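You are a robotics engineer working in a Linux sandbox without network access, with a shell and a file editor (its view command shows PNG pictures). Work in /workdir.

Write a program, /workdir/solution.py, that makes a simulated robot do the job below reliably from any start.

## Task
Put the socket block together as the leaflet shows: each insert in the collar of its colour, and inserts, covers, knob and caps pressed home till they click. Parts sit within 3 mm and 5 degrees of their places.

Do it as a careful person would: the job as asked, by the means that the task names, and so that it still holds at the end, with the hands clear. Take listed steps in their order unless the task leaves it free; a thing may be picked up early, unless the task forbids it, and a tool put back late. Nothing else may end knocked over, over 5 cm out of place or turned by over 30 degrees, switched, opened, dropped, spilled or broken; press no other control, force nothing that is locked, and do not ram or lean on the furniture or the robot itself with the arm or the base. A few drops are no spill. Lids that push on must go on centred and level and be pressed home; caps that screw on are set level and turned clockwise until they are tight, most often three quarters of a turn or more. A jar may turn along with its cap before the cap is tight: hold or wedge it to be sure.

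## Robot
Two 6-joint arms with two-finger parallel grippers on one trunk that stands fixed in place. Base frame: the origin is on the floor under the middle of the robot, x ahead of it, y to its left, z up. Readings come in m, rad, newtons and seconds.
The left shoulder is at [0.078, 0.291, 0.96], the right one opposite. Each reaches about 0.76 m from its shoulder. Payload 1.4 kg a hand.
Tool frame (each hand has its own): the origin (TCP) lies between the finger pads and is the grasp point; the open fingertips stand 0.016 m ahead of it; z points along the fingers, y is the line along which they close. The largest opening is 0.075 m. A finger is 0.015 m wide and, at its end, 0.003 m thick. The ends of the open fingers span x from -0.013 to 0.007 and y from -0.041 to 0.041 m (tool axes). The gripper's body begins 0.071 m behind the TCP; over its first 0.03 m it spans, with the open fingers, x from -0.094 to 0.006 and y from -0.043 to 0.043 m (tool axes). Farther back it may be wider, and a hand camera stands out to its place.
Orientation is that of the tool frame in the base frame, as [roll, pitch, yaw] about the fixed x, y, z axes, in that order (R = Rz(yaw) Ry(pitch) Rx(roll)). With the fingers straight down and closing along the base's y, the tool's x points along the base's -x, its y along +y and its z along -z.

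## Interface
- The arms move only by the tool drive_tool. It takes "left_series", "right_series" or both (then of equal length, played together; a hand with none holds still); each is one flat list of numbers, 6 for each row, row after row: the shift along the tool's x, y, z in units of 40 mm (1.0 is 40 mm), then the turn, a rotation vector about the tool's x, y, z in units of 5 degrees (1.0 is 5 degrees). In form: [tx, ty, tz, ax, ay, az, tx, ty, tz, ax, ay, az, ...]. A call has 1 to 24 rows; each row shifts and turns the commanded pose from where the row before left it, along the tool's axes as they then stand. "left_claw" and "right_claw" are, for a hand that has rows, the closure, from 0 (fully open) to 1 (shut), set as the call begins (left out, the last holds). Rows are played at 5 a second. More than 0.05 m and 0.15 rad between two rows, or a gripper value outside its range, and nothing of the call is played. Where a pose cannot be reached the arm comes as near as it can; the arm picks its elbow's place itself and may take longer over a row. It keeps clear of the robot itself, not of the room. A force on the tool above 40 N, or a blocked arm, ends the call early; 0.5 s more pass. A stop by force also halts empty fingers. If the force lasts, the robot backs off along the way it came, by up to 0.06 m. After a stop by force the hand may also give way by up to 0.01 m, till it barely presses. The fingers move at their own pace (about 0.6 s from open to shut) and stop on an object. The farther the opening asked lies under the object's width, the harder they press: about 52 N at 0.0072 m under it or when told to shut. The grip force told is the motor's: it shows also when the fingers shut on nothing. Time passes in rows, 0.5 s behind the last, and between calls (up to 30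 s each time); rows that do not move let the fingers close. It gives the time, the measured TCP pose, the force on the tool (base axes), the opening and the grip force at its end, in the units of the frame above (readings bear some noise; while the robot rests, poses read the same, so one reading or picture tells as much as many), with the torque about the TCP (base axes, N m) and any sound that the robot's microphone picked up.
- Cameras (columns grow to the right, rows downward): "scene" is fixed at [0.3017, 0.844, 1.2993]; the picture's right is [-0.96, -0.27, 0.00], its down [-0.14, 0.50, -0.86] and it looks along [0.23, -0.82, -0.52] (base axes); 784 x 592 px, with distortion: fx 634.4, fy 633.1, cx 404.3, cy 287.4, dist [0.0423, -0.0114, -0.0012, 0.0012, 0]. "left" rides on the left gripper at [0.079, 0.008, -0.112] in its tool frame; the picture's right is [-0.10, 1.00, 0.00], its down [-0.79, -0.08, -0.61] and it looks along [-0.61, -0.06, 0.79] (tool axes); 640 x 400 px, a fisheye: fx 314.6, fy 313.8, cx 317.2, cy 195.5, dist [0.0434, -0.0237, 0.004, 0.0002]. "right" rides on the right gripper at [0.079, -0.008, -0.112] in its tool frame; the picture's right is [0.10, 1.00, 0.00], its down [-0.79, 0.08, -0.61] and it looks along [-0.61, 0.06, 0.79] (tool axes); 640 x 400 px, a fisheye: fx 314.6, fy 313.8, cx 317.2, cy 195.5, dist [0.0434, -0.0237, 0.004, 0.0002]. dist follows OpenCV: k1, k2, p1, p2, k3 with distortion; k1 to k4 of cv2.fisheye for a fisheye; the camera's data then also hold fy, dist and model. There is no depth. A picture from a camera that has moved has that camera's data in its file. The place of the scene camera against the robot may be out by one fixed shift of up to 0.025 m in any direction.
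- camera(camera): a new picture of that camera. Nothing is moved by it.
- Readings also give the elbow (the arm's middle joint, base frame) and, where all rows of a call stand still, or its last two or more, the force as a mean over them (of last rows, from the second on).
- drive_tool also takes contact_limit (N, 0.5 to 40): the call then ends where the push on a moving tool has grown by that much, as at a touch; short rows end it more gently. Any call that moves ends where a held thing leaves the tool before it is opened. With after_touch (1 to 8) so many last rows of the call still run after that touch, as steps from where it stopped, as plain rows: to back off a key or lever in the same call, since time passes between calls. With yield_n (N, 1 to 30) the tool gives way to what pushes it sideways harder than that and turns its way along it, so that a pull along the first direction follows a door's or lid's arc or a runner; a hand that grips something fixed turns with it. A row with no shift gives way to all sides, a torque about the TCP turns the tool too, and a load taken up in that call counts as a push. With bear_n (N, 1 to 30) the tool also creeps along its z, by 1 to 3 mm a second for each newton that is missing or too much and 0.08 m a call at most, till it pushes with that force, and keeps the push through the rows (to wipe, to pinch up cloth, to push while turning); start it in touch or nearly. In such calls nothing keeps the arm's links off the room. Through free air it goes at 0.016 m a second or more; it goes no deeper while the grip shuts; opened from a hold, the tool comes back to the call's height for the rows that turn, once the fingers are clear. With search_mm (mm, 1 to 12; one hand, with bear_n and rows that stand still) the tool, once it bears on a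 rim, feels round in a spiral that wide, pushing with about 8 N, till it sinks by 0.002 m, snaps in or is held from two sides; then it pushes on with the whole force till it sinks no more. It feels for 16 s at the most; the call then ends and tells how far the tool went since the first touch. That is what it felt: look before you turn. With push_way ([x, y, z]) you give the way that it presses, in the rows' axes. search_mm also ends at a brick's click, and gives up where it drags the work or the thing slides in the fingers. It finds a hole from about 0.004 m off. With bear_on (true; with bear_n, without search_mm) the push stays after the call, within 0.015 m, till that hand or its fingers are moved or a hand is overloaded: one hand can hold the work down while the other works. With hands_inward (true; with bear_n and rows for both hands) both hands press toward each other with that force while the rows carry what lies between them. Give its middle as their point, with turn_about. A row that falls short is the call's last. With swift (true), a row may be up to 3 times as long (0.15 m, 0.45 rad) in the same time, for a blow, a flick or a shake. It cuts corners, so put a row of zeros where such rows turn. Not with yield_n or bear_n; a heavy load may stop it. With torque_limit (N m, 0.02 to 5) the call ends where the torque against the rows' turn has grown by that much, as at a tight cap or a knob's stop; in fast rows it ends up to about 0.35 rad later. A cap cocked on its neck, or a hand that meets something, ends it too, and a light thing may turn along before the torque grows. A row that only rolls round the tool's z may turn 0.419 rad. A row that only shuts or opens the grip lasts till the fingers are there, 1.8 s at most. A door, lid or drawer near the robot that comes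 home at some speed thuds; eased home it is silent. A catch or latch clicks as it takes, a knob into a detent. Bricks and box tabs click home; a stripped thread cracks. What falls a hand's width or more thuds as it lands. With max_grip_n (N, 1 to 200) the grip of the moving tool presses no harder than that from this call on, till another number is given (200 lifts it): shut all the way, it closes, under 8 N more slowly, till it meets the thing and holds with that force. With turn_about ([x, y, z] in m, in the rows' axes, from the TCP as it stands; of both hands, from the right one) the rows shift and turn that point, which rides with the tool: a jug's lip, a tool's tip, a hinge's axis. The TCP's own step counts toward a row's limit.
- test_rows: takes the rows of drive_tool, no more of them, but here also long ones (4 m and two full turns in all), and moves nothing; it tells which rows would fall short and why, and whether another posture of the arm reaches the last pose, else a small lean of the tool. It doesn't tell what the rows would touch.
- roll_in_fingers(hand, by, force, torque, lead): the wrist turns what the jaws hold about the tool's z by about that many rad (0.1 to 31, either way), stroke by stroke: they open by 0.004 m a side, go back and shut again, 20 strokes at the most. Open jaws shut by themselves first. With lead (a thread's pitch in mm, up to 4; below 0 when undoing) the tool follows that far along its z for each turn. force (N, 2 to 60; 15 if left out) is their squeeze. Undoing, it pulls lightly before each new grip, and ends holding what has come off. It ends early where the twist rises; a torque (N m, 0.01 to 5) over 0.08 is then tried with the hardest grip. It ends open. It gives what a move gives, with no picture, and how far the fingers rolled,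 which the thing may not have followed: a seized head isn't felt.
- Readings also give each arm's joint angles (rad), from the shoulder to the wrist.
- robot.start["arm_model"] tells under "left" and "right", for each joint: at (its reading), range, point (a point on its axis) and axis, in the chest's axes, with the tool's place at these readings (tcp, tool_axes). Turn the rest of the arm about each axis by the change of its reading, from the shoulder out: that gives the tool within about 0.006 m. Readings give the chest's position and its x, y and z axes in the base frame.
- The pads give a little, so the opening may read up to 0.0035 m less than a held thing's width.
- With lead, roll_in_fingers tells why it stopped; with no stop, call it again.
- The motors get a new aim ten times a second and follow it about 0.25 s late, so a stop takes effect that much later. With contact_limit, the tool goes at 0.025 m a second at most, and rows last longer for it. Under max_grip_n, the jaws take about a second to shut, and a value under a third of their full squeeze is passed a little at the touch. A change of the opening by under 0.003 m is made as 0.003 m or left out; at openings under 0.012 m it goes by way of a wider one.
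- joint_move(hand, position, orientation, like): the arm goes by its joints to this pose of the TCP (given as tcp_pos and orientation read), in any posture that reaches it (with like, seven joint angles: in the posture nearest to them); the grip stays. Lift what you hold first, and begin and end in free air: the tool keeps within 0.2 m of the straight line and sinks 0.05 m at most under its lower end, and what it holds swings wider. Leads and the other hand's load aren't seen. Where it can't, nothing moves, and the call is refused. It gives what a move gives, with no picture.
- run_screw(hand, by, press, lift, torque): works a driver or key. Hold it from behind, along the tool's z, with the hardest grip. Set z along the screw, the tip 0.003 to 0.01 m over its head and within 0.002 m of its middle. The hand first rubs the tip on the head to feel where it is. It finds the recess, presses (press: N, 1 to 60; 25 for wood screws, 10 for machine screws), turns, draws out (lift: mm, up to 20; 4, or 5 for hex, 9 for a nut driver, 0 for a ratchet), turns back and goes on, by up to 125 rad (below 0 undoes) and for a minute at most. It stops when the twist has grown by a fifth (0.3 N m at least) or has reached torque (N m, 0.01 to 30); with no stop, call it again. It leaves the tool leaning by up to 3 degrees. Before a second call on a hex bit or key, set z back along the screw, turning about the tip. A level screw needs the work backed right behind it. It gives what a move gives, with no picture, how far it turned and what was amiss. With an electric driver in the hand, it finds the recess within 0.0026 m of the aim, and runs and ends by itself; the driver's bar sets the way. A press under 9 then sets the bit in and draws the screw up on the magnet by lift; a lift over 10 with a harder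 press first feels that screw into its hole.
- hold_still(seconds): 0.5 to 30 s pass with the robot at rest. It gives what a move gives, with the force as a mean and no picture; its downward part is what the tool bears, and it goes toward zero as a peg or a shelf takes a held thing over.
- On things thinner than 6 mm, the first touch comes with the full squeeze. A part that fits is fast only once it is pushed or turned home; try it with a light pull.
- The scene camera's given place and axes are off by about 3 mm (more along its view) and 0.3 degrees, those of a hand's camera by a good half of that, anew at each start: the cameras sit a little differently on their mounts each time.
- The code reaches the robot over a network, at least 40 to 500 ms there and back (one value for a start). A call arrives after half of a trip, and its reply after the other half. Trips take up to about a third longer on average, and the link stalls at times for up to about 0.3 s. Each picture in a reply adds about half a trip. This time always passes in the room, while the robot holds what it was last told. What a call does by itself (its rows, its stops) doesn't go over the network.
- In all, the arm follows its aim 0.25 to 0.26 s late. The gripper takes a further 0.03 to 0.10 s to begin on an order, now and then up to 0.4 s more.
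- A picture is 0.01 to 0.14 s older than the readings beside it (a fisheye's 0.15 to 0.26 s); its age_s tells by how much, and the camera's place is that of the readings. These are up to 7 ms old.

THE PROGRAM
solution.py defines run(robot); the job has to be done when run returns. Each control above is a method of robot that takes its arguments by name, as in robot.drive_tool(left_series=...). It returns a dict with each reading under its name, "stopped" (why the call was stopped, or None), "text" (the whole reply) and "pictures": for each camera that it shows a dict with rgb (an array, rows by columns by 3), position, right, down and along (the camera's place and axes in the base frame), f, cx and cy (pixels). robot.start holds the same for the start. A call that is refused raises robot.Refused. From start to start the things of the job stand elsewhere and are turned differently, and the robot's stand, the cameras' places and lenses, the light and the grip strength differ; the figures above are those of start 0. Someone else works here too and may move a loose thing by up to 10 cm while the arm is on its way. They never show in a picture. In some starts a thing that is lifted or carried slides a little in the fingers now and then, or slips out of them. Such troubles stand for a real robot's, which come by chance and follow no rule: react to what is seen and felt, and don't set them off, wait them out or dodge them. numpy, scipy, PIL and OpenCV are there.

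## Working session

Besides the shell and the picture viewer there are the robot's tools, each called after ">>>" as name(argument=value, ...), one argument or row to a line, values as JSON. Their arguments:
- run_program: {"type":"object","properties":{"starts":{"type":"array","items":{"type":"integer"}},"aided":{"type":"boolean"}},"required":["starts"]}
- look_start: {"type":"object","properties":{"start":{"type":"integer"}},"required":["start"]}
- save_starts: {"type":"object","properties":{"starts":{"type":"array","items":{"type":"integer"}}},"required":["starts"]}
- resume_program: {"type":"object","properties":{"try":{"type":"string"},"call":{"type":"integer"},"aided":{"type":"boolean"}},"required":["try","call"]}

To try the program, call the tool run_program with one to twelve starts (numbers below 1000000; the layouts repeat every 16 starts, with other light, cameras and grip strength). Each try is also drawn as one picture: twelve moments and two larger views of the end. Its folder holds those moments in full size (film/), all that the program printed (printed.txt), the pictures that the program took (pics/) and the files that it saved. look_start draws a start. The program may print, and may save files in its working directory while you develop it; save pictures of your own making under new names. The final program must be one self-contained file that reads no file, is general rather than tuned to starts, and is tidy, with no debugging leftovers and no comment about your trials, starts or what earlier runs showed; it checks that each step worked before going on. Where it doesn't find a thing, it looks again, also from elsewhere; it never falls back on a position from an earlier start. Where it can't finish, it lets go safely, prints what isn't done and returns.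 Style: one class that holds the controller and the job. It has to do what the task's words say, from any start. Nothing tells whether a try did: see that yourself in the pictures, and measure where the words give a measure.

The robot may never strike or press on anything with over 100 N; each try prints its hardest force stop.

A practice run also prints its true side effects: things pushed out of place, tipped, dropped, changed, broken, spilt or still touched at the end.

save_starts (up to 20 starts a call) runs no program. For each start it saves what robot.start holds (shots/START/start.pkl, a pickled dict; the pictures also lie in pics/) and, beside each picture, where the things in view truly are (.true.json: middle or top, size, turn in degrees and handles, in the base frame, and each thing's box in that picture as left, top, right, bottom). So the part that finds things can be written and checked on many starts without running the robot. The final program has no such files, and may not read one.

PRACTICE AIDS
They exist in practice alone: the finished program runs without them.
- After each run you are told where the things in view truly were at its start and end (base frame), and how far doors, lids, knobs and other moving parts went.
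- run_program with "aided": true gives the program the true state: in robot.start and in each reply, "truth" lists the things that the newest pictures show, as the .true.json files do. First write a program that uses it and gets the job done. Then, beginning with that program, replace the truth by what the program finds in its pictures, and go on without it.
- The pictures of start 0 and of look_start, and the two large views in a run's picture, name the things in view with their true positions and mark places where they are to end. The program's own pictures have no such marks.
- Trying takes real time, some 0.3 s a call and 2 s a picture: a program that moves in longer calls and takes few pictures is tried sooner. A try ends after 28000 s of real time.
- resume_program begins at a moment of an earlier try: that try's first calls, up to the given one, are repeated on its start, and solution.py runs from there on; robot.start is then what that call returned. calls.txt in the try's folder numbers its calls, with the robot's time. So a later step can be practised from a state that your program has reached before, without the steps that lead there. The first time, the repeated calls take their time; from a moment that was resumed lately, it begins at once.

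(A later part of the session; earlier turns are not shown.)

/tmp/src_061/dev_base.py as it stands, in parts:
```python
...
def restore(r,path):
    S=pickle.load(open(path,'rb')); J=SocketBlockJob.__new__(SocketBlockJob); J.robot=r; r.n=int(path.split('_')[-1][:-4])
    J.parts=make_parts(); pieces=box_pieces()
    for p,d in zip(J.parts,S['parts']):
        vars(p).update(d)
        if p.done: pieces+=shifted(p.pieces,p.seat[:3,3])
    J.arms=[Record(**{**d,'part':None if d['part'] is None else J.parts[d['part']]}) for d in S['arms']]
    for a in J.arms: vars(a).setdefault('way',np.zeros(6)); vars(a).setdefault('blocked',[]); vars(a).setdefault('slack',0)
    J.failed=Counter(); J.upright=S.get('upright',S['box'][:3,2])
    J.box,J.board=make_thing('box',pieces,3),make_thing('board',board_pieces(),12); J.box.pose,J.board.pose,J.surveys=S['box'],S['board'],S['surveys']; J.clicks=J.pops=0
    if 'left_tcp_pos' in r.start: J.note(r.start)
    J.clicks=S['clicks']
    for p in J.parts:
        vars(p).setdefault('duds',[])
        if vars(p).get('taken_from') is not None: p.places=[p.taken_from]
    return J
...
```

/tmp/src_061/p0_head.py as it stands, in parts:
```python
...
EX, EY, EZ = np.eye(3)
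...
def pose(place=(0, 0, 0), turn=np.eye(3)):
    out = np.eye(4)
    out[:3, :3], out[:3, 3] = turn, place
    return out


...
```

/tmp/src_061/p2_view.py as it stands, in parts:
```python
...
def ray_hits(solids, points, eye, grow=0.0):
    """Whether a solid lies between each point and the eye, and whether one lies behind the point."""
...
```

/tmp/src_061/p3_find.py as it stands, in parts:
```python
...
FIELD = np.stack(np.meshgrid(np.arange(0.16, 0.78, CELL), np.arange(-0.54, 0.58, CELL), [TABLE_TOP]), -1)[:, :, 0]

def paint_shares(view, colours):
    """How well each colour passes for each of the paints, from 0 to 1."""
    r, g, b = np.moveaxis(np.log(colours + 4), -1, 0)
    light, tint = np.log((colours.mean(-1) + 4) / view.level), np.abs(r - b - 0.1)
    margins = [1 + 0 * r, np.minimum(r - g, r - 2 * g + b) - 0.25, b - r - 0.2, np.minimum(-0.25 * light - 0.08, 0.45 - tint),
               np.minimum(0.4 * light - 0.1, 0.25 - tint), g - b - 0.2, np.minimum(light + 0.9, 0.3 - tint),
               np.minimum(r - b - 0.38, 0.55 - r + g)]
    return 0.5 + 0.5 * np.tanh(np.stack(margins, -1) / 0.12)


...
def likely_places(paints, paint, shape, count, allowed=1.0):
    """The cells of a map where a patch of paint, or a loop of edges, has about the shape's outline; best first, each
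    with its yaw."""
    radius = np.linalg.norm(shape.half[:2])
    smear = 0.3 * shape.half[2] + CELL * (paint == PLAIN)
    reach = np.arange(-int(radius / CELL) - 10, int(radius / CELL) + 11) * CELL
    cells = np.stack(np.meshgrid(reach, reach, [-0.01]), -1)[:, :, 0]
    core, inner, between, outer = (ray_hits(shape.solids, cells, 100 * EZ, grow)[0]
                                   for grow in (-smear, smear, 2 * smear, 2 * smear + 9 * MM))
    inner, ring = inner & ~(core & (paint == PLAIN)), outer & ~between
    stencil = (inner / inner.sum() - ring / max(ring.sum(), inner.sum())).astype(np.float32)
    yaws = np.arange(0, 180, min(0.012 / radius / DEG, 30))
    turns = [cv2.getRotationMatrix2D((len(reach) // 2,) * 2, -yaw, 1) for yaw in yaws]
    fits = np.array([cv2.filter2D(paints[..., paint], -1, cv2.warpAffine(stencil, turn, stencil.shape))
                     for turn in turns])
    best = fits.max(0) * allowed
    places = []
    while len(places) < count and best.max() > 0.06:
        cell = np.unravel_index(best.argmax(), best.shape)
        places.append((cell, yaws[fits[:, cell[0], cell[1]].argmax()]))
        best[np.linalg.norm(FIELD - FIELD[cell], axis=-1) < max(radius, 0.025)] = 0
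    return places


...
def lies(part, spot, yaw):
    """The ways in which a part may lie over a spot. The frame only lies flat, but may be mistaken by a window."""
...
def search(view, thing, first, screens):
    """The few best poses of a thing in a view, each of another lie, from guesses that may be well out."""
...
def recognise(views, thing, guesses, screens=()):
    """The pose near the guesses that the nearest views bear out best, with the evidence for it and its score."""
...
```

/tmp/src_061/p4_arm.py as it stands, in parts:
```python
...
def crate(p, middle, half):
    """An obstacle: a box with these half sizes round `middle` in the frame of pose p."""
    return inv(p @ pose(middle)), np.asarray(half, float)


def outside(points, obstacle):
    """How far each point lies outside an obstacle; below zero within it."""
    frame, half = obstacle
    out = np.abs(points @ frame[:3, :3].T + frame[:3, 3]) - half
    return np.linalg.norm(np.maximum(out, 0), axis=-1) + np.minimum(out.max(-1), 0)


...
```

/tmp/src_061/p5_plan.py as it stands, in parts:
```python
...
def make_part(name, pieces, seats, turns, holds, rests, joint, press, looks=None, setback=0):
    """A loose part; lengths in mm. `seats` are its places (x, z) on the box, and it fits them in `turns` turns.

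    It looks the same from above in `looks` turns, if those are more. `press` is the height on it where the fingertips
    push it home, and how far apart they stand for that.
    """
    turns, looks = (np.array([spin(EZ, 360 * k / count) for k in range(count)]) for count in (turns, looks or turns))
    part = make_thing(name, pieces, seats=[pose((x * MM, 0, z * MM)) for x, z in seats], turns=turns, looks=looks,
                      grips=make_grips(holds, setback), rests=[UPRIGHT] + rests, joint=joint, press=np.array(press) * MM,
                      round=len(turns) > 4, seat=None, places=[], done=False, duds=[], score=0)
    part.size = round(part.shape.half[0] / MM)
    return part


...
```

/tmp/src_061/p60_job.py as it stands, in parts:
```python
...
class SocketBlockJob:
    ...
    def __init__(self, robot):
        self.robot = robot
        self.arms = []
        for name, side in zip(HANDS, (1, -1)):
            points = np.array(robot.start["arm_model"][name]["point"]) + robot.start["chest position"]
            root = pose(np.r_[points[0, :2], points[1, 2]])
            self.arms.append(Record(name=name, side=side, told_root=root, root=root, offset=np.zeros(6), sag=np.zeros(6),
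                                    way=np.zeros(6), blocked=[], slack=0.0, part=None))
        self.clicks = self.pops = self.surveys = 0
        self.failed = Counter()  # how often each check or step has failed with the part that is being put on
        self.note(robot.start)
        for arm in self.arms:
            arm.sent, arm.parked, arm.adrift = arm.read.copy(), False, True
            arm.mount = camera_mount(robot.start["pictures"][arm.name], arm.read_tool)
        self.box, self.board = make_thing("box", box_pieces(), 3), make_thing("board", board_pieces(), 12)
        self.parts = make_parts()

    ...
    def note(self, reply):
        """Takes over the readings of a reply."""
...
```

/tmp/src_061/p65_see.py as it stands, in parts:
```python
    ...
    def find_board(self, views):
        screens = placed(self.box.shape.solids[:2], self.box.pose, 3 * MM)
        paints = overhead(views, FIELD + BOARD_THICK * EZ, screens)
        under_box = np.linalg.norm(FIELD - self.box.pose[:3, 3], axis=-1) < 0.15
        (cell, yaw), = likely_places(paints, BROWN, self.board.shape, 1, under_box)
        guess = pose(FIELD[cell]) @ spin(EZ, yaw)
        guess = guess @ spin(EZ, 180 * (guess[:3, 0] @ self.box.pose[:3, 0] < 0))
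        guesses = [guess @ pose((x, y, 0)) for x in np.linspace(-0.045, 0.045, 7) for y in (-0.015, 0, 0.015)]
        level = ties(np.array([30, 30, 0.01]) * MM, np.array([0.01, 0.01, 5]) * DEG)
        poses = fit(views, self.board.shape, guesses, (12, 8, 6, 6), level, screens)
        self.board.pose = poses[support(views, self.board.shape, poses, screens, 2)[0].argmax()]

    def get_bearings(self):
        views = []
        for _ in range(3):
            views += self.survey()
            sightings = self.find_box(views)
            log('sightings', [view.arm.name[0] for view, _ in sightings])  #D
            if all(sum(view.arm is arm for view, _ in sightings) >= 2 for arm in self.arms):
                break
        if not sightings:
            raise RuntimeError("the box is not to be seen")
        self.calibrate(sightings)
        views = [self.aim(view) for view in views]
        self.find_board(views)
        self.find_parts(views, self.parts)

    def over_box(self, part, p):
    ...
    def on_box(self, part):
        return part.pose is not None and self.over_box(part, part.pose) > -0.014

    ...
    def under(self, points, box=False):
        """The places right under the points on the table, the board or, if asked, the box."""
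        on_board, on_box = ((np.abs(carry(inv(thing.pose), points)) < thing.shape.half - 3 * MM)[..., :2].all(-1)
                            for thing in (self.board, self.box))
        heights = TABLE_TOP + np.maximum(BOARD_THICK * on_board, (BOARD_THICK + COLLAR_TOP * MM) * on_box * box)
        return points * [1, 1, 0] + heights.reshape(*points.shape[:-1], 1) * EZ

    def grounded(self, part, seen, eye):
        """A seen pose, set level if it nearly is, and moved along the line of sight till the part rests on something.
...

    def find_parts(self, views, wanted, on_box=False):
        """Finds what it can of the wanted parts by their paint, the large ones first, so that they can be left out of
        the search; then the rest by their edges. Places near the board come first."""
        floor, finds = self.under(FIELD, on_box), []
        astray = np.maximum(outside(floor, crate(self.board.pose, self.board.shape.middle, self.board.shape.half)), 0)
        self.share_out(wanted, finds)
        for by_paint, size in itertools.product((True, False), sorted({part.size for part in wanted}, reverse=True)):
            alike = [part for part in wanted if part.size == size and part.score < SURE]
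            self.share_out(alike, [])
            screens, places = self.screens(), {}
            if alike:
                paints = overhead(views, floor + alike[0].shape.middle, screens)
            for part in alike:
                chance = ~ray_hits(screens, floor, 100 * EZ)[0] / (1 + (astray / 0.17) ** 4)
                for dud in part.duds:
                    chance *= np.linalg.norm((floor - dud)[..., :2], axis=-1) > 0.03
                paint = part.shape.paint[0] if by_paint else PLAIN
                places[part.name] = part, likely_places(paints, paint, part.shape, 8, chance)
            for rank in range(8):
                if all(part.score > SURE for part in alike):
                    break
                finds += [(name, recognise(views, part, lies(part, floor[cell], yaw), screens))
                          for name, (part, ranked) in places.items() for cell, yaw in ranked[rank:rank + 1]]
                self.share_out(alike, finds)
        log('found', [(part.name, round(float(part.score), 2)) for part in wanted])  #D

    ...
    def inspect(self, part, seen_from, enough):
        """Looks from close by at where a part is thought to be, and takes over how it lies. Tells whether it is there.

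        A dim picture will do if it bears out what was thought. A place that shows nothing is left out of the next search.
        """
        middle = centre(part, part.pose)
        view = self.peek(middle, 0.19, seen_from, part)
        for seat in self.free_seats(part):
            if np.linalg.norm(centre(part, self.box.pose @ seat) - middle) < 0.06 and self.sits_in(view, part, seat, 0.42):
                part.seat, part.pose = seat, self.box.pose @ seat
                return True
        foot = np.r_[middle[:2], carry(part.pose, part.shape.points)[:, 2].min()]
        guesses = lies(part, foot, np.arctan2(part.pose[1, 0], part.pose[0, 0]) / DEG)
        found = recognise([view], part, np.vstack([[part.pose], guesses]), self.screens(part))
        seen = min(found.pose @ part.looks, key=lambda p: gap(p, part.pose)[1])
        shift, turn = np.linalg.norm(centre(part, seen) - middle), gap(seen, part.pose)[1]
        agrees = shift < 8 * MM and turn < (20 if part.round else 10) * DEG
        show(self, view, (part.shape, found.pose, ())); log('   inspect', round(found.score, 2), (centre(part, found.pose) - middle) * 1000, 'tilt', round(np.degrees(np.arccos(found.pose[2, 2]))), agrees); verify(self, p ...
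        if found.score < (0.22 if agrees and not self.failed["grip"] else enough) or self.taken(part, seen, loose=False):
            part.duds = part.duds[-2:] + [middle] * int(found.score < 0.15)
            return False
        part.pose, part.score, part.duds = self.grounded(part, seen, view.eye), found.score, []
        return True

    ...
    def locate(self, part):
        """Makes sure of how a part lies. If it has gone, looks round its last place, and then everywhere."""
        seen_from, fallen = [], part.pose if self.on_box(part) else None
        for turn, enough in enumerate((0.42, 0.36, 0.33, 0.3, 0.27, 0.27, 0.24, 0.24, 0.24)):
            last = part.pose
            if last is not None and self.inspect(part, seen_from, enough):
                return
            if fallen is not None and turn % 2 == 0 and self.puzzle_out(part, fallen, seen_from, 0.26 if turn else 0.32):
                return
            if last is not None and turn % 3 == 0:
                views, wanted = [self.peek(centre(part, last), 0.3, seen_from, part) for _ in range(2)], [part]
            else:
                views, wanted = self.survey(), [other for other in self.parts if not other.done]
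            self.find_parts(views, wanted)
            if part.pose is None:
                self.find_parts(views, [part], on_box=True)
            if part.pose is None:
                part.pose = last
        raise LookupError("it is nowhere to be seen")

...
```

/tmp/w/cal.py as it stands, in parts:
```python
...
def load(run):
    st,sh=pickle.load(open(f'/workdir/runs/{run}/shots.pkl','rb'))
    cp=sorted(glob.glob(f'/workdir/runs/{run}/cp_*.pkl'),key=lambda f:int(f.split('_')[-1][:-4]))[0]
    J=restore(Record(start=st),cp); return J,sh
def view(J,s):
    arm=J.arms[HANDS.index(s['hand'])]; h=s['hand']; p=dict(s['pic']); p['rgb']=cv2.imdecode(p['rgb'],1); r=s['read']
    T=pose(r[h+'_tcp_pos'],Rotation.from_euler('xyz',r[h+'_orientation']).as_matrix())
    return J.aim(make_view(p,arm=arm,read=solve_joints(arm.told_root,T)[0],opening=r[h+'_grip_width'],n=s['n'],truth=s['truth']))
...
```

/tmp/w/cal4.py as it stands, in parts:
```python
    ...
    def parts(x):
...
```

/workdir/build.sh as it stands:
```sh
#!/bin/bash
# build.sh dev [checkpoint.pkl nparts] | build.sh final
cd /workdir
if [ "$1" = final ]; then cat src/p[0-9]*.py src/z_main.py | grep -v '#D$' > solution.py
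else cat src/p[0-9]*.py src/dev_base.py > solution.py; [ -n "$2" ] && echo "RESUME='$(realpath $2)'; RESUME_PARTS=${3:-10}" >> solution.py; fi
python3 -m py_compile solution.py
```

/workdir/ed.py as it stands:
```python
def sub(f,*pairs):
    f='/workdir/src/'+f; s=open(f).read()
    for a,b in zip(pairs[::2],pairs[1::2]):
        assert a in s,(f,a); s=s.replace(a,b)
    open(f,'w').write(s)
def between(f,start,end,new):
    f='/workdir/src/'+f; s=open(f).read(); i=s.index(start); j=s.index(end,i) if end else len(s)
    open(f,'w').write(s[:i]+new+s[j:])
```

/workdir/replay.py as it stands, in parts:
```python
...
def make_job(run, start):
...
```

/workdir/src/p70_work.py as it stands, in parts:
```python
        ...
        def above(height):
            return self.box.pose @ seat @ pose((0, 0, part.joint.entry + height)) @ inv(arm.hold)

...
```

```bash
cd /workdir && cat > /tmp/e.py <<'EOF'
from ed import *
sub('p65_see.py', '''    def find_parts(self, views, wanted, on_box=False):
        """Finds what it can of the wanted parts by their paint, the large ones first, so that they can be left out of
        the search; then the rest by their edges. Places near the board come first."""
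        floor, finds = self.under(FIELD, on_box), []
        astray = np.maximum(outside(floor, crate(self.board.pose, self.board.shape.middle, self.board.shape.half)), 0)
''', '''    def expect(self):
        """Maps the chances of finding each kind of part: they are best near the board, and near where one was last."""
        board = np.maximum(outside(FIELD, crate(self.board.pose, self.board.shape.middle, self.board.shape.half)), 0)
        for name in {part.name for part in self.parts}:
            lasts = [part.pose[:3, 3] for part in self.parts if part.name == name and part.pose is not None]
            astray = np.min([board] + [field_distances(last) for last in lasts], axis=0)
            self.chances[name] = 1 / (1 + (astray / 0.17) ** 4)

    def find_parts(self, views, wanted, on_box=False):
        """Finds what it can of the wanted parts by their paint, the large ones first, so that they can be left out of
        the search; then the rest by their edges. A place that has been tried in vain has a poorer chance the next time."""
        floor, finds = self.under(FIELD, on_box), []
''', '''                chance = ~ray_hits(screens, floor, 100 * EZ)[0] / (1 + (astray / 0.17) ** 4)
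                for dud in part.duds:
                    chance *= np.linalg.norm((floor - dud)[..., :2], axis=-1) > 0.03
''', '''                chance = ~ray_hits(screens, floor, 100 * EZ)[0] * self.chances[part.name]
''', '''                finds += [(name, recognise(views, part, lies(part, floor[cell], yaw), screens))
                          for name, (part, ranked) in places.items() for cell, yaw in ranked[rank:rank + 1]]
''', '''                for name, (part, ranked) in places.items():
                    for cell, yaw in ranked[rank:rank + 1]:
                        found = recognise(views, part, lies(part, floor[cell], yaw), screens)
                        self.chances[name][field_distances(floor[cell]) < 0.03] *= 0.7 if found.score < 0.2 else 1
                        finds.append((name, found))
''', '''            part.duds = part.duds[-2:] + [middle] * int(found.score < 0.15)
''', '''            self.chances[part.name][field_distances(middle) < 0.03] *= 0.2 if found.score < 0.15 else 1
''', '''        part.pose, part.score, part.duds = self.grounded(part, seen, view.eye), found.score, []
''', '''        part.pose, part.score = self.grounded(part, seen, view.eye), found.score
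''', "A place that shows nothing is left out of the next search.", "A place that shows nothing loses most of its chance.",
'''        self.find_board(views)
''', '''        self.find_board(views)
        self.expect()
''', '''        seen_from, fallen = [], part.pose if self.on_box(part) else None
''', '''        seen_from, fallen = [], part.pose if self.on_box(part) else None
        self.expect()
''', "under_box = np.linalg.norm(FIELD - self.box.pose[:3, 3], axis=-1) < 0.15", "under_box = field_distances(self.box.pose[:3, 3]) < 0.15")
sub('p3_find.py', '''def paint_shares(view''', '''def field_distances(point):
    """How far each cell of the field is from a point, seen from above."""
    return np.linalg.norm((FIELD - point)[..., :2], axis=-1)


def paint_shares(view''', "best[np.linalg.norm(FIELD - FIELD[cell], axis=-1) < max(radius, 0.025)] = 0", "best[field_distances(FIELD[cell]) < max(radius, 0.025)] = 0")
sub('p5_plan.py', "done=False, duds=[], score=0)", "done=False, score=0)")
sub('p60_job.py', "        self.note(robot.start)\n", "        self.chances = {}  # for each kind of part, a map of where it is worth looking for it\n        self.note(robot.start)\n")
sub('dev_base.py', "J.failed=Counter(); ", "J.failed=Counter(); J.chances={}; ")
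EOF
PYTHONPATH=. python3 /tmp/e.py && ./build.sh final && python3 lint.py; grep -n duds src/p*.py
cat > t53.py <<'EOF'
from replay import *
J,V,first=make_job('061',259)
J.expect(); t=time.time(); J.find_parts(first,J.parts); print(time.time()-t,[(p.name,round(p.score,2),None if p.pose is None else p.pose[:2,3].round(3).tolist()) for p in J.parts])
for p,seat in zip(J.parts[:6],[p.seats[0] for p in J.parts]): p.done,p.seat,p.pose=True,seat,None
part=J.parts[6]; last=part.pose.copy()
def show(tag): print(tag,round(time.time()-t),[(p.name,round(p.score,2),None if p.pose is None else p.pose[:2,3].round(3).tolist()) for p in J.parts[6:]])
J.expect(); t=time.time(); J.find_parts([V[409],V[411]],[part]); show('local')
part.pose=last; J.expect(); t=time.time(); J.find_parts([V[k] for k in V if 415<=k<=440],J.parts[6:]); show('survey with last')
part.pose=None; J.expect()
for a,b in ((415,440),(444,469),(484,507),(513,536)):
    t=time.time(); J.find_parts([V[k] for k in V if a<=k<=b],J.parts[6:]); show('survey, no last')
    if part.pose is None: J.find_parts([V[k] for k in V if a<=k<=b],[part],on_box=True); show('   on box')
EOF
python3 t53.py
```

```text
unused globals {'run'}
unused methods ['__init__']
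unused fields set()
42.08253026008606 [('socket insert', np.float64(0.47), [0.367, -0.184]), ('switch insert', np.float64(0.62), [0.48, 0.118]), ('timer insert', np.float64(0.73), [0.387, -0.091]), ('frame', np.float64(0.7), [0.493, 0.241]), ('socket cover', np.float64(0.83), [0.361, 0.099]), ('switch cover', np.float64(0.65), [0.395, -0.0]), ('timer cover', np.float64(0.44), [0.539, -0.341]), ('knob', np.float64(0.87), [0.44, -0.225]), ('cap', np.float64(0.59), [0.467, -0.117]), ('cap', np.float64(0.53), [0.487, -0.034])]
local 2 [('timer cover', np.float64(0.58), [0.55, -0.413]), ('knob', np.float64(0.87), [0.44, -0.225]), ('cap', np.float64(0.59), [0.467, -0.117]), ('cap', np.float64(0.53), [0.487, -0.034])]
survey with last 5 [('timer cover', np.float64(0.5), [0.55, -0.412]), ('knob', np.float64(0.83), [0.439, -0.224]), ('cap', np.float64(0.57), [0.467, -0.116]), ('cap', np.float64(0.48), [0.488, -0.034])]
survey, no last 30 [('timer cover', 0, None), ('knob', np.float64(0.83), [0.439, -0.224]), ('cap', np.float64(0.57), [0.467, -0.116]), ('cap', np.float64(0.48), [0.488, -0.034])]
   on box 60 [('timer cover', 0, None), ('knob', np.float64(0.83), [0.439, -0.224]), ('cap', np.float64(0.57), [0.467, -0.116]), ('cap', np.float64(0.48), [0.488, -0.034])]
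survey, no last 33 [('timer cover', 0, None), ('knob', np.float64(0.86), [0.436, -0.223]), ('cap', np.float64(0.55), [0.467, -0.117]), ('cap', np.float64(0.53), [0.49, -0.033])]
   on box 60 [('timer cover', 0, None), ('knob', np.float64(0.86), [0.436, -0.223]), ('cap', np.float64(0.55), [0.467, -0.117]), ('cap', np.float64(0.53), [0.49, -0.033])]
survey, no last 30 [('timer cover', np.float64(0.26), [0.755, 0.076]), ('knob', np.float64(0.84), [0.438, -0.222]), ('cap', np.float64(0.59), [0.466, -0.116]), ('cap', np.float64(0.54), [0.487, -0.035])]
survey, no last 27 [('timer cover', np.float64(0.43), [0.629, -0.114]), ('knob', np.float64(0.86), [0.438, -0.225]), ('cap', np.float64(0.56), [0.466, -0.117]), ('cap', np.float64(0.48), [0.487, -0.035])]
```

```bash
cd /workdir && cat > /tmp/e.py <<'EOF'
from ed import *
sub('p65_see.py', '''            if part.pose is None:
                part.pose = last
''', '''            if part.pose is None:
                part.pose = last
            self.chances[part.name] **= 0.6
''', '''If it has gone, looks round its last place, and then everywhere."""''', '''If it has gone, looks round its last place, and then ever farther afield."""''')
EOF
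PYTHONPATH=. python3 /tmp/e.py && ./build.sh final && sed -i "s/^    if part.pose is None: J.find_parts.*/&\n    J.chances[part.name]**=0.6/" t53.py && sed -i 's/round(p.score,2)/round(float(p.score),2)/g' t53.py && python3 t53.py; sed -n '/def locate/,/nowhere/p' src/p65_see.py
```

```text
40.52792978286743 [('socket insert', 0.47, [0.367, -0.184]), ('switch insert', 0.62, [0.48, 0.118]), ('timer insert', 0.73, [0.387, -0.091]), ('frame', 0.7, [0.493, 0.241]), ('socket cover', 0.83, [0.361, 0.099]), ('switch cover', 0.65, [0.395, -0.0]), ('timer cover', 0.44, [0.539, -0.341]), ('knob', 0.87, [0.44, -0.225]), ('cap', 0.59, [0.467, -0.117]), ('cap', 0.53, [0.487, -0.034])]
local 2 [('timer cover', 0.58, [0.55, -0.413]), ('knob', 0.87, [0.44, -0.225]), ('cap', 0.59, [0.467, -0.117]), ('cap', 0.53, [0.487, -0.034])]
survey with last 6 [('timer cover', 0.5, [0.55, -0.412]), ('knob', 0.83, [0.439, -0.224]), ('cap', 0.57, [0.467, -0.116]), ('cap', 0.48, [0.488, -0.034])]
survey, no last 33 [('timer cover', 0.0, None), ('knob', 0.83, [0.439, -0.224]), ('cap', 0.57, [0.467, -0.116]), ('cap', 0.48, [0.488, -0.034])]
   on box 63 [('timer cover', 0.0, None), ('knob', 0.83, [0.439, -0.224]), ('cap', 0.57, [0.467, -0.116]), ('cap', 0.48, [0.488, -0.034])]
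survey, no last 31 [('timer cover', 0.0, None), ('knob', 0.86, [0.436, -0.223]), ('cap', 0.55, [0.467, -0.117]), ('cap', 0.53, [0.49, -0.033])]
   on box 62 [('timer cover', 0.0, None), ('knob', 0.86, [0.436, -0.223]), ('cap', 0.55, [0.467, -0.117]), ('cap', 0.53, [0.49, -0.033])]
survey, no last 8 [('timer cover', 0.46, [0.55, -0.413]), ('knob', 0.84, [0.438, -0.222]), ('cap', 0.59, [0.466, -0.116]), ('cap', 0.54, [0.487, -0.035])]
survey, no last 7 [('timer cover', 0.51, [0.549, -0.412]), ('knob', 0.86, [0.438, -0.225]), ('cap', 0.56, [0.466, -0.117]), ('cap', 0.48, [0.487, -0.035])]
    def locate(self, part):
        """Makes sure of how a part lies. If it has gone, looks round its last place, and then ever farther afield."""
        seen_from, fallen = [], part.pose if self.on_box(part) else None
        self.expect()
        for turn, enough in enumerate((0.42, 0.36, 0.33, 0.3, 0.27, 0.27, 0.24, 0.24, 0.24)):
            last = part.pose
            if last is not None and self.inspect(part, seen_from, enough):
                return
            if fallen is not None and turn % 2 == 0 and self.puzzle_out(part, fallen, seen_from, 0.26 if turn else 0.32):
                return
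            if last is not None and turn % 3 == 0:
                views, wanted = [self.peek(centre(part, last), 0.3, seen_from, part) for _ in range(2)], [part]
            else:
                views, wanted = self.survey(), [other for other in self.parts if not other.done]
            self.find_parts(views, wanted)
            if part.pose is None:
                self.find_parts(views, [part], on_box=True)
            if part.pose is None:
                part.pose = last
            self.chances[part.name] **= 0.6
        raise LookupError("it is nowhere to be seen")
```

```bash
cd /workdir && cat > t54.py <<'EOF'
import pickle,numpy as np
st,sh=pickle.load(open('runs/060_start243/shots.pkl','rb'))
last=None
for s in sh:
    for t in s['truth'] or []:
        if t['name']=='timer cover' and (last is None or np.linalg.norm(np.array(t['centre'])-last)>0.004):
            last=np.array(t['centre']); print(s['n'],last,t.get('tilt'))
EOF
python3 t54.py; cat endpics.py
```

```text
5 [ 0.536 -0.338  0.752] 0
410 [ 0.615 -0.38   0.752] 0
490 [ 0.609 -0.381  0.79 ] 1
492 [0.429 0.037 0.792] 1
499 [0.425 0.038 0.764] 0
507 [0.424 0.038 0.807] 0
509 [ 0.663 -0.112  0.861] 5
511 [ 0.65  -0.097  0.844] 0
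520 [ 0.654 -0.1    0.819] 0
536 [ 0.66  -0.099  0.817] 6
607 [ 0.656 -0.099  0.818] 1
612 [ 0.661 -0.099  0.817] 6
import cv2,glob,sys,numpy as np
ims=[]
for d in sorted(glob.glob('runs/'+sys.argv[1]+'*')):
    im=cv2.imread(d+'/film.png'); print(im.shape) if not ims else 0
    f=cv2.imread(sorted(glob.glob(d+'/film/*.png'))[-1]); f=cv2.resize(f,(512,320),interpolation=cv2.INTER_AREA); cv2.putText(f,d[-8:],(50,20),0,.6,(0,255,0),2); ims.append(f)
while len(ims)%3: ims.append(ims[0]*0)
cv2.imwrite('v/s.png',np.vstack([np.hstack(ims[k:k+3]) for k in range(0,len(ims),3)]))
```

```bash
cd /workdir && python3 endpics.py 061; ls runs/061_start263/film; tail -12 runs/061_start263/calls.txt | cut -c1-200
```

```text
(1000, 1280, 3)
00_0s.png
01_23s.png
02_73s.png
03_112s.png
04_140s.png
05_180s.png
06_229s.png
07_286s.png
08_359s.png
09_499s.png
10_614s.png
11_759s.png
385 734.8 s drive_tool
386 736.7 s drive_tool
387 740.1 s drive_tool
388 740.4 s camera
389 743.3 s drive_tool
390 745.5 s drive_tool
391 747.6 s drive_tool
392 748.8 s drive_tool
393 751.4 s drive_tool
394 752.5 s drive_tool
395 754.5 s drive_tool
396 758.6 s drive_tool
```

View /workdir/v/s.png

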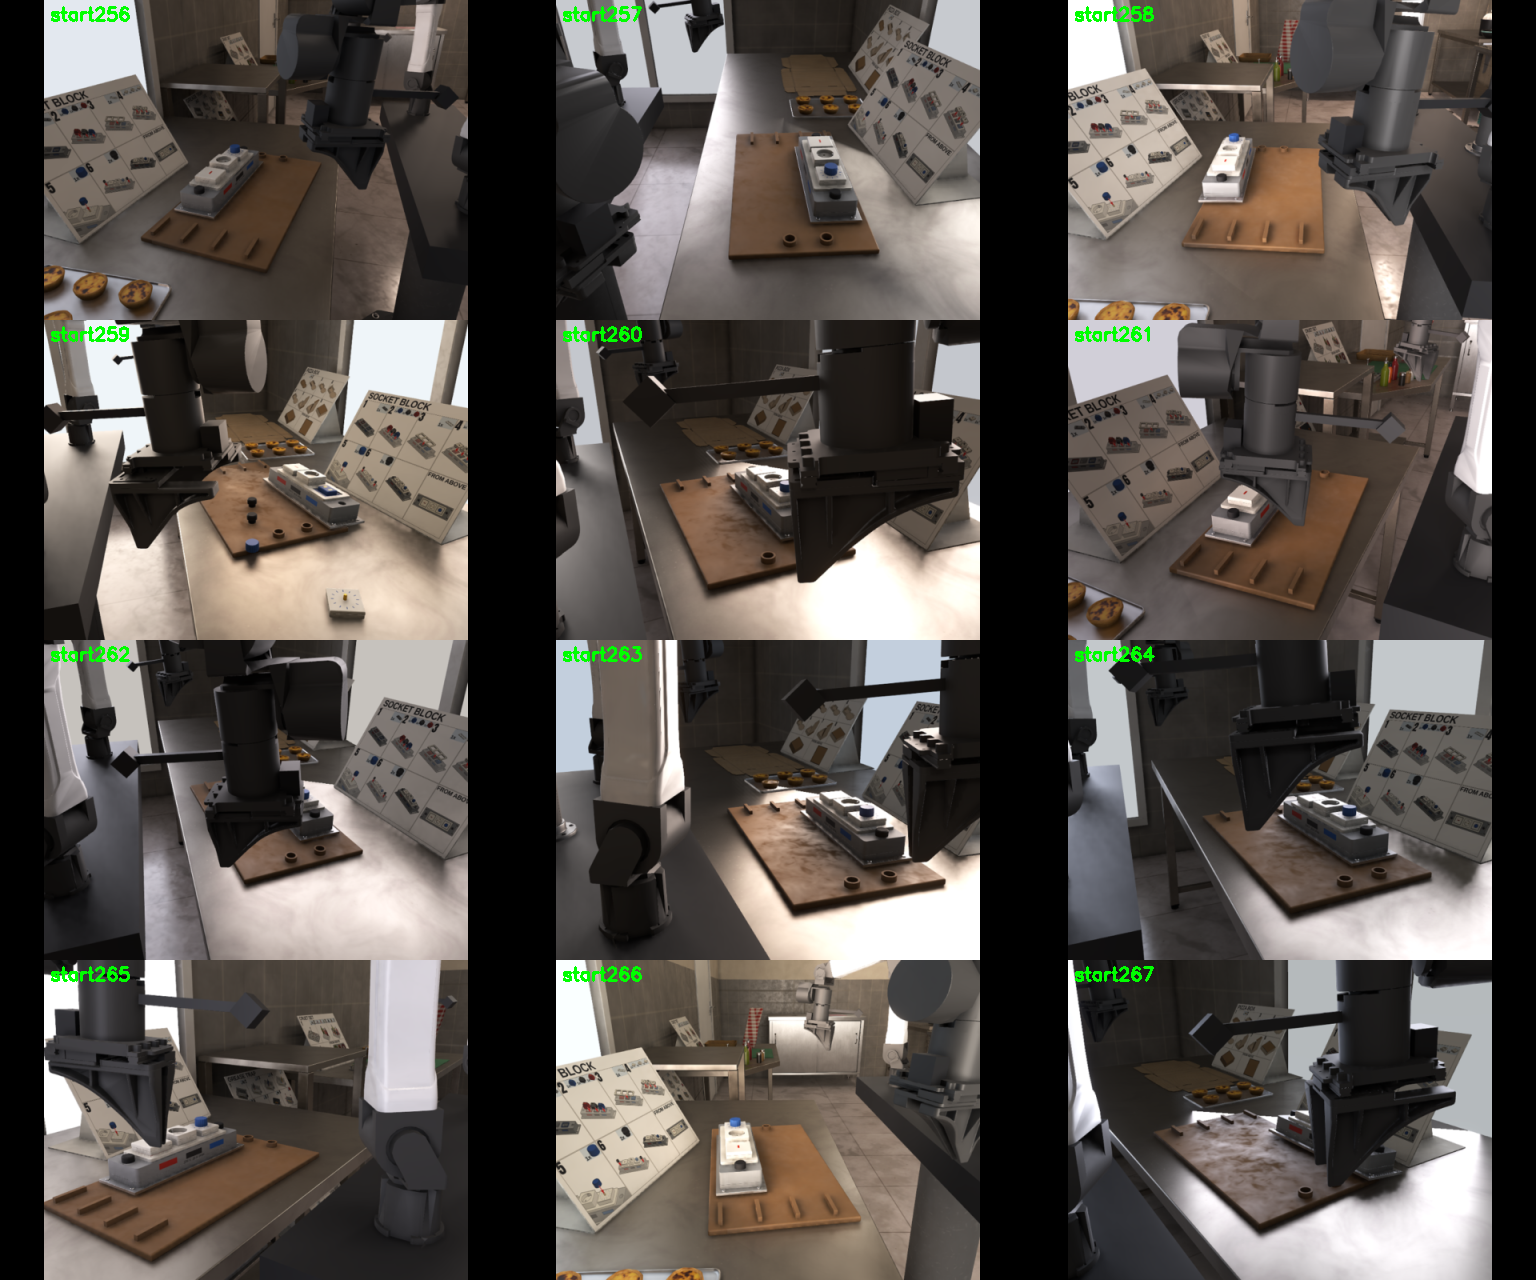

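View /workdir/runs/061_start263/film.png

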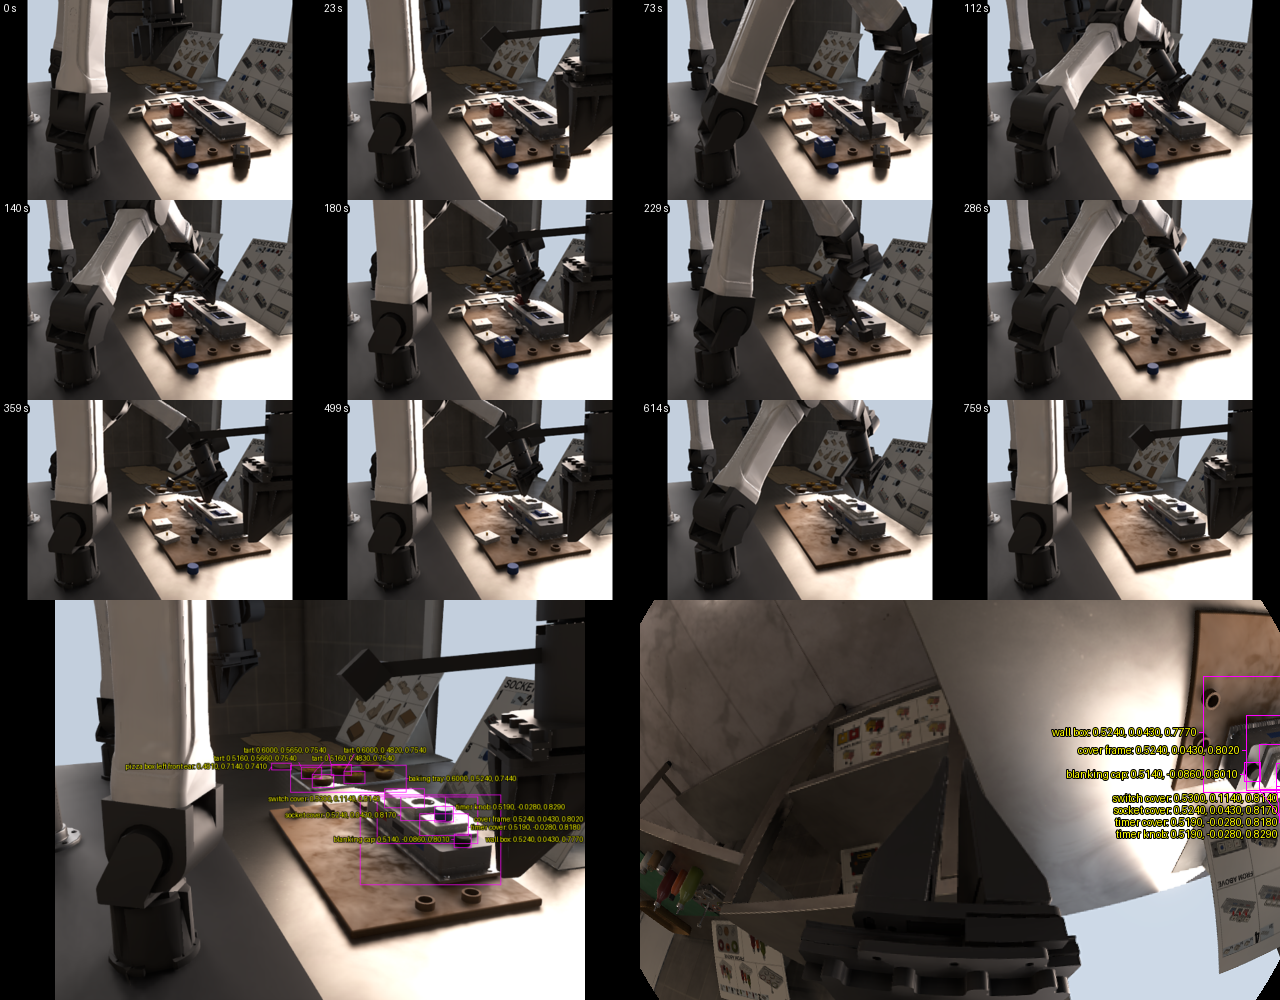

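```bash
cd /workdir && cat src/p0_head.py src/p1_shape.py src/z_main.py; awk 'length>128' solution.py
```

```text
"""Puts the socket block together: inserts, frame, covers, knob and caps, in the leaflet's order."""
import itertools
from collections import Counter
from contextlib import suppress
from types import SimpleNamespace as Record

import cv2
import numpy as np
from scipy.optimize import least_squares
from scipy.sparse import csr_matrix
from scipy.spatial import ConvexHull
from scipy.spatial.transform import Rotation

MM = 0.001
DEG = np.pi / 180
EX, EY, EZ = np.eye(3)
HANDS = ("left", "right")


# ---------------------------------------------------------------- poses (4 x 4 matrices)

def unit(v):
    return v / (np.linalg.norm(v, axis=-1, keepdims=True) + 1e-12)


def rot(vector):
    return cv2.Rodrigues(np.asarray(vector, float))[0]


def rotvec(matrix):
    return Rotation.from_matrix(matrix[:3, :3]).as_rotvec()


def pose(place=(0, 0, 0), turn=np.eye(3)):
    out = np.eye(4)
    out[:3, :3], out[:3, 3] = turn, place
    return out


def spin(axis, degrees):
    return pose(turn=rot(axis * degrees * DEG))


def inv(p):
    return pose(-p[:3, :3].T @ p[:3, 3], p[:3, :3].T)


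def carry(p, points):
    """The points, given in the frame of pose p (or of a stack of poses), in the outer frame."""
    return points @ np.swapaxes(p[..., :3, :3], -1, -2) + p[..., None, :3, 3]


def moved(p, shift):
    return pose(p[:3, 3] + shift, p[:3, :3])


def gap(a, b):
    """Distance and angle between two poses."""
    cosine = (np.sum(a[:3, :3] * b[:3, :3]) - 1) / 2
    return np.linalg.norm(a[:3, 3] - b[:3, 3]), np.arccos(np.clip(cosine, -1, 1))


def swing(a, b):
    """The smallest rotation that takes direction a to direction b."""
    axis = np.cross(a, b)
    return rot(unit(axis) * np.arctan2(np.linalg.norm(axis), a @ b))


# ---------------------------------------------------------------- shapes (drawn in mm)

PLAIN, RED, BLUE, DARK, WHITE, BRASS, GREY, BROWN = range(8)
# The way in RGB in which each paint stands out from what is around it.
TONES = np.array([[0, 0, 0], [.82, -.55, -.27], [-.75, 0, .75], [-.58, -.58, -.58], [0, 0, 0],
                  [.5, .3, -.8], [0, 0, 0], [.7, 0, -.7]], np.float32)


def oblong(length, width, z, x=0.0, y=0.0, corner=0.0):
    """Outline of a level rectangle, anticlockwise, with its corners rounded."""
    points = []
    for k, (sx, sy) in enumerate([(1, 1), (-1, 1), (-1, -1), (1, -1)]):
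        for a in np.pi / 2 * (k + (np.linspace(0, 1, 3) if corner else np.zeros(1))):
            points.append([x + sx * (length / 2 - corner) + corner * np.cos(a),
                           y + sy * (width / 2 - corner) + corner * np.sin(a), z])
    return np.array(points) * MM


def circle(diameter, z, x=0.0, y=0.0, sides=24):
    a = np.arange(sides) * 2 * np.pi / sides
    radius = diameter / 2 / np.cos(np.pi / sides) ** 0.7
    return np.c_[x + radius * np.cos(a), y + radius * np.sin(a), np.full(sides, z)] * MM


def hull_planes(*outlines):
    """The convex solid round the points, as rows (normal, offset) that are negative inside."""
    return np.unique(np.round(ConvexHull(np.vstack(outlines)).equations, 5), axis=0)


def edge(a, b, face1, face2, paint, outward=None):
    return "edge", np.r_[a, b, face1, face2, unit(face1 + face2) if outward is None else outward, paint]


def dots(points, face, paint):
    return [("spot", np.r_[p, face, paint]) for p in points]


def solid(*outlines):
    return [("solid", np.vstack(outlines))]


def walls(outlines, paint, foot=-EZ, crown=EZ, hole=False):
    """The edges of the walls through a stack of outlines. `foot` and `crown` are the faces that they end at, if any."""
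    normals = [unit(np.cross(np.roll(low, -1, 0) - low, high - low)) * (-1 if hole else 1)
               for low, high in zip(outlines, outlines[1:])]
    out = []
    for i in range(len(outlines[0])):
        j = (i + 1) % len(outlines[0])
        faces = [foot] + [normal[i] for normal in normals] + [crown]
        out += [edge(outline[i], outline[j], under, over, paint)
                for outline, under, over in zip(outlines, faces, faces[1:]) if under is not None and over is not None]
        out += [edge(low[j], high[j], normal[i], normal[j], paint)
                for low, high, normal in zip(outlines, outlines[1:], normals)
                if not hole and np.linalg.norm(high[j] - low[j]) > 4.5 * MM]
    return out


def block(outlines, paint, foot=-EZ, crown=EZ):
    """A convex solid through a stack of outlines, with spots of its paint on the ends and on the tallest wall."""
    out = solid(*outlines) + walls(outlines, paint, foot, crown)
    for outline, face in [(outlines[-1], EZ)] + [(outlines[0], -EZ)] * int(foot is not None and foot[2] < 0):
        corners = outline[len(outline) // 8::len(outline) // 4]
        ring = np.vstack([corners, (corners + np.roll(corners, 1, 0)) / 2]) - outline.mean(0)
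        out += dots(outline.mean(0) + 0.8 * ring, face, paint)
    low, high = max(zip(outlines, outlines[1:]), key=lambda pair: pair[1][0, 2] - pair[0][0, 2])
    middle = (low + high) / 2
    for i, (a, b) in enumerate(zip(middle, np.roll(middle, -1, 0))):
        shares = (0.2, 0.5, 0.8) if np.linalg.norm(b - a) > 10 * MM else (0.5,) * (i % 2 == 0 and len(low) > 12)
        out += dots([a + s * (b - a) for s in shares], unit(np.cross(b - a, high[i] - low[i])), paint)
    return out


def bevelled(length, width, low, high, under=0.0, over=0.0, corner=0.0):
    """The outlines of a slab, or of a disc if no width is given, with its lower and upper rims bevelled."""
    levels = [(under, low)] * int(under > 0) + [(0, low + under), (0, high - over)] + [(over, high)] * int(over > 0)
    if width is None:
        return [circle(length - 2 * cut, z, sides=24 if length > 10 else 12) for cut, z in levels]
    return [oblong(length - 2 * cut, width - 2 * cut, z, corner=corner and max(corner - cut, 0.2)) for cut, z in levels]


def mark(outline, face, paint):
    """A patch of paint, or a hole, on a face."""
    out = []
    for a, b in zip(outline, np.roll(outline, -1, 0)):
        side = unit(np.cross(b - a, face))
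        out.append(edge(a, b, face, face, paint, side * np.sign(side @ (a - outline.mean(0)))))
    return out


def shifted(pieces, shift):
    moves = {"edge": np.r_[shift, shift, np.zeros(10)], "spot": np.r_[shift, np.zeros(4)], "solid": shift}
    return [(kind, data + moves[kind]) for kind, data in pieces]


def make_shape(step, pieces):
    """A rigid thing as edge samples to match (`step` mm apart), spots of known paint and convex solids."""
    rows = []
    for line in (data for kind, data in pieces if kind == "edge"):
        a, b = line[:3], line[3:6]
        count = max(1, int(round(np.linalg.norm(b - a) / (step * MM))))
        rows += [np.r_[a + (k + 0.5) / count * (b - a), unit(b - a), line[6:]] for k in range(count)]
    rows = np.array(rows)
    spots = np.array([data for kind, data in pieces if kind == "spot" and data[6] == rows[0, 15]])
    solids = [data for kind, data in pieces if kind == "solid"]
    at, along, face1, face2, outward = np.split(rows[:, :15], 5, axis=1)
    bend = np.sum(face1 * face2, 1)
    low, high = np.vstack(solids).min(0), np.vstack(solids).max(0)
    return Record(at=at, along=along, face1=face1, face2=face2, outward=outward, paint=rows[:, 15].astype(int),
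                  flat=bend > 0.9999, sharp=bend < 0.75, spot_at=spots[:, :3], spot_face=spots[:, 3:6],
                  solids=[hull_planes(s) for s in solids], extents=[(s.min(0), s.max(0)) for s in solids],
                  bounds=np.c_[np.vstack([np.eye(3), -np.eye(3)]), np.r_[-high, low]],
                  points=np.vstack(solids), middle=(low + high) / 2, half=(high - low) / 2)


def run(robot):
    SocketBlockJob(robot).run()
```

```bash
cd /workdir && ./build.sh final && cp solution.py /tmp/final_062.py; rm -rf /tmp/src_062; cp -r src /tmp/src_062; md5sum solution.py
```

```text
286dbcf6047f262fe0cec50230edfee4  solution.py
```

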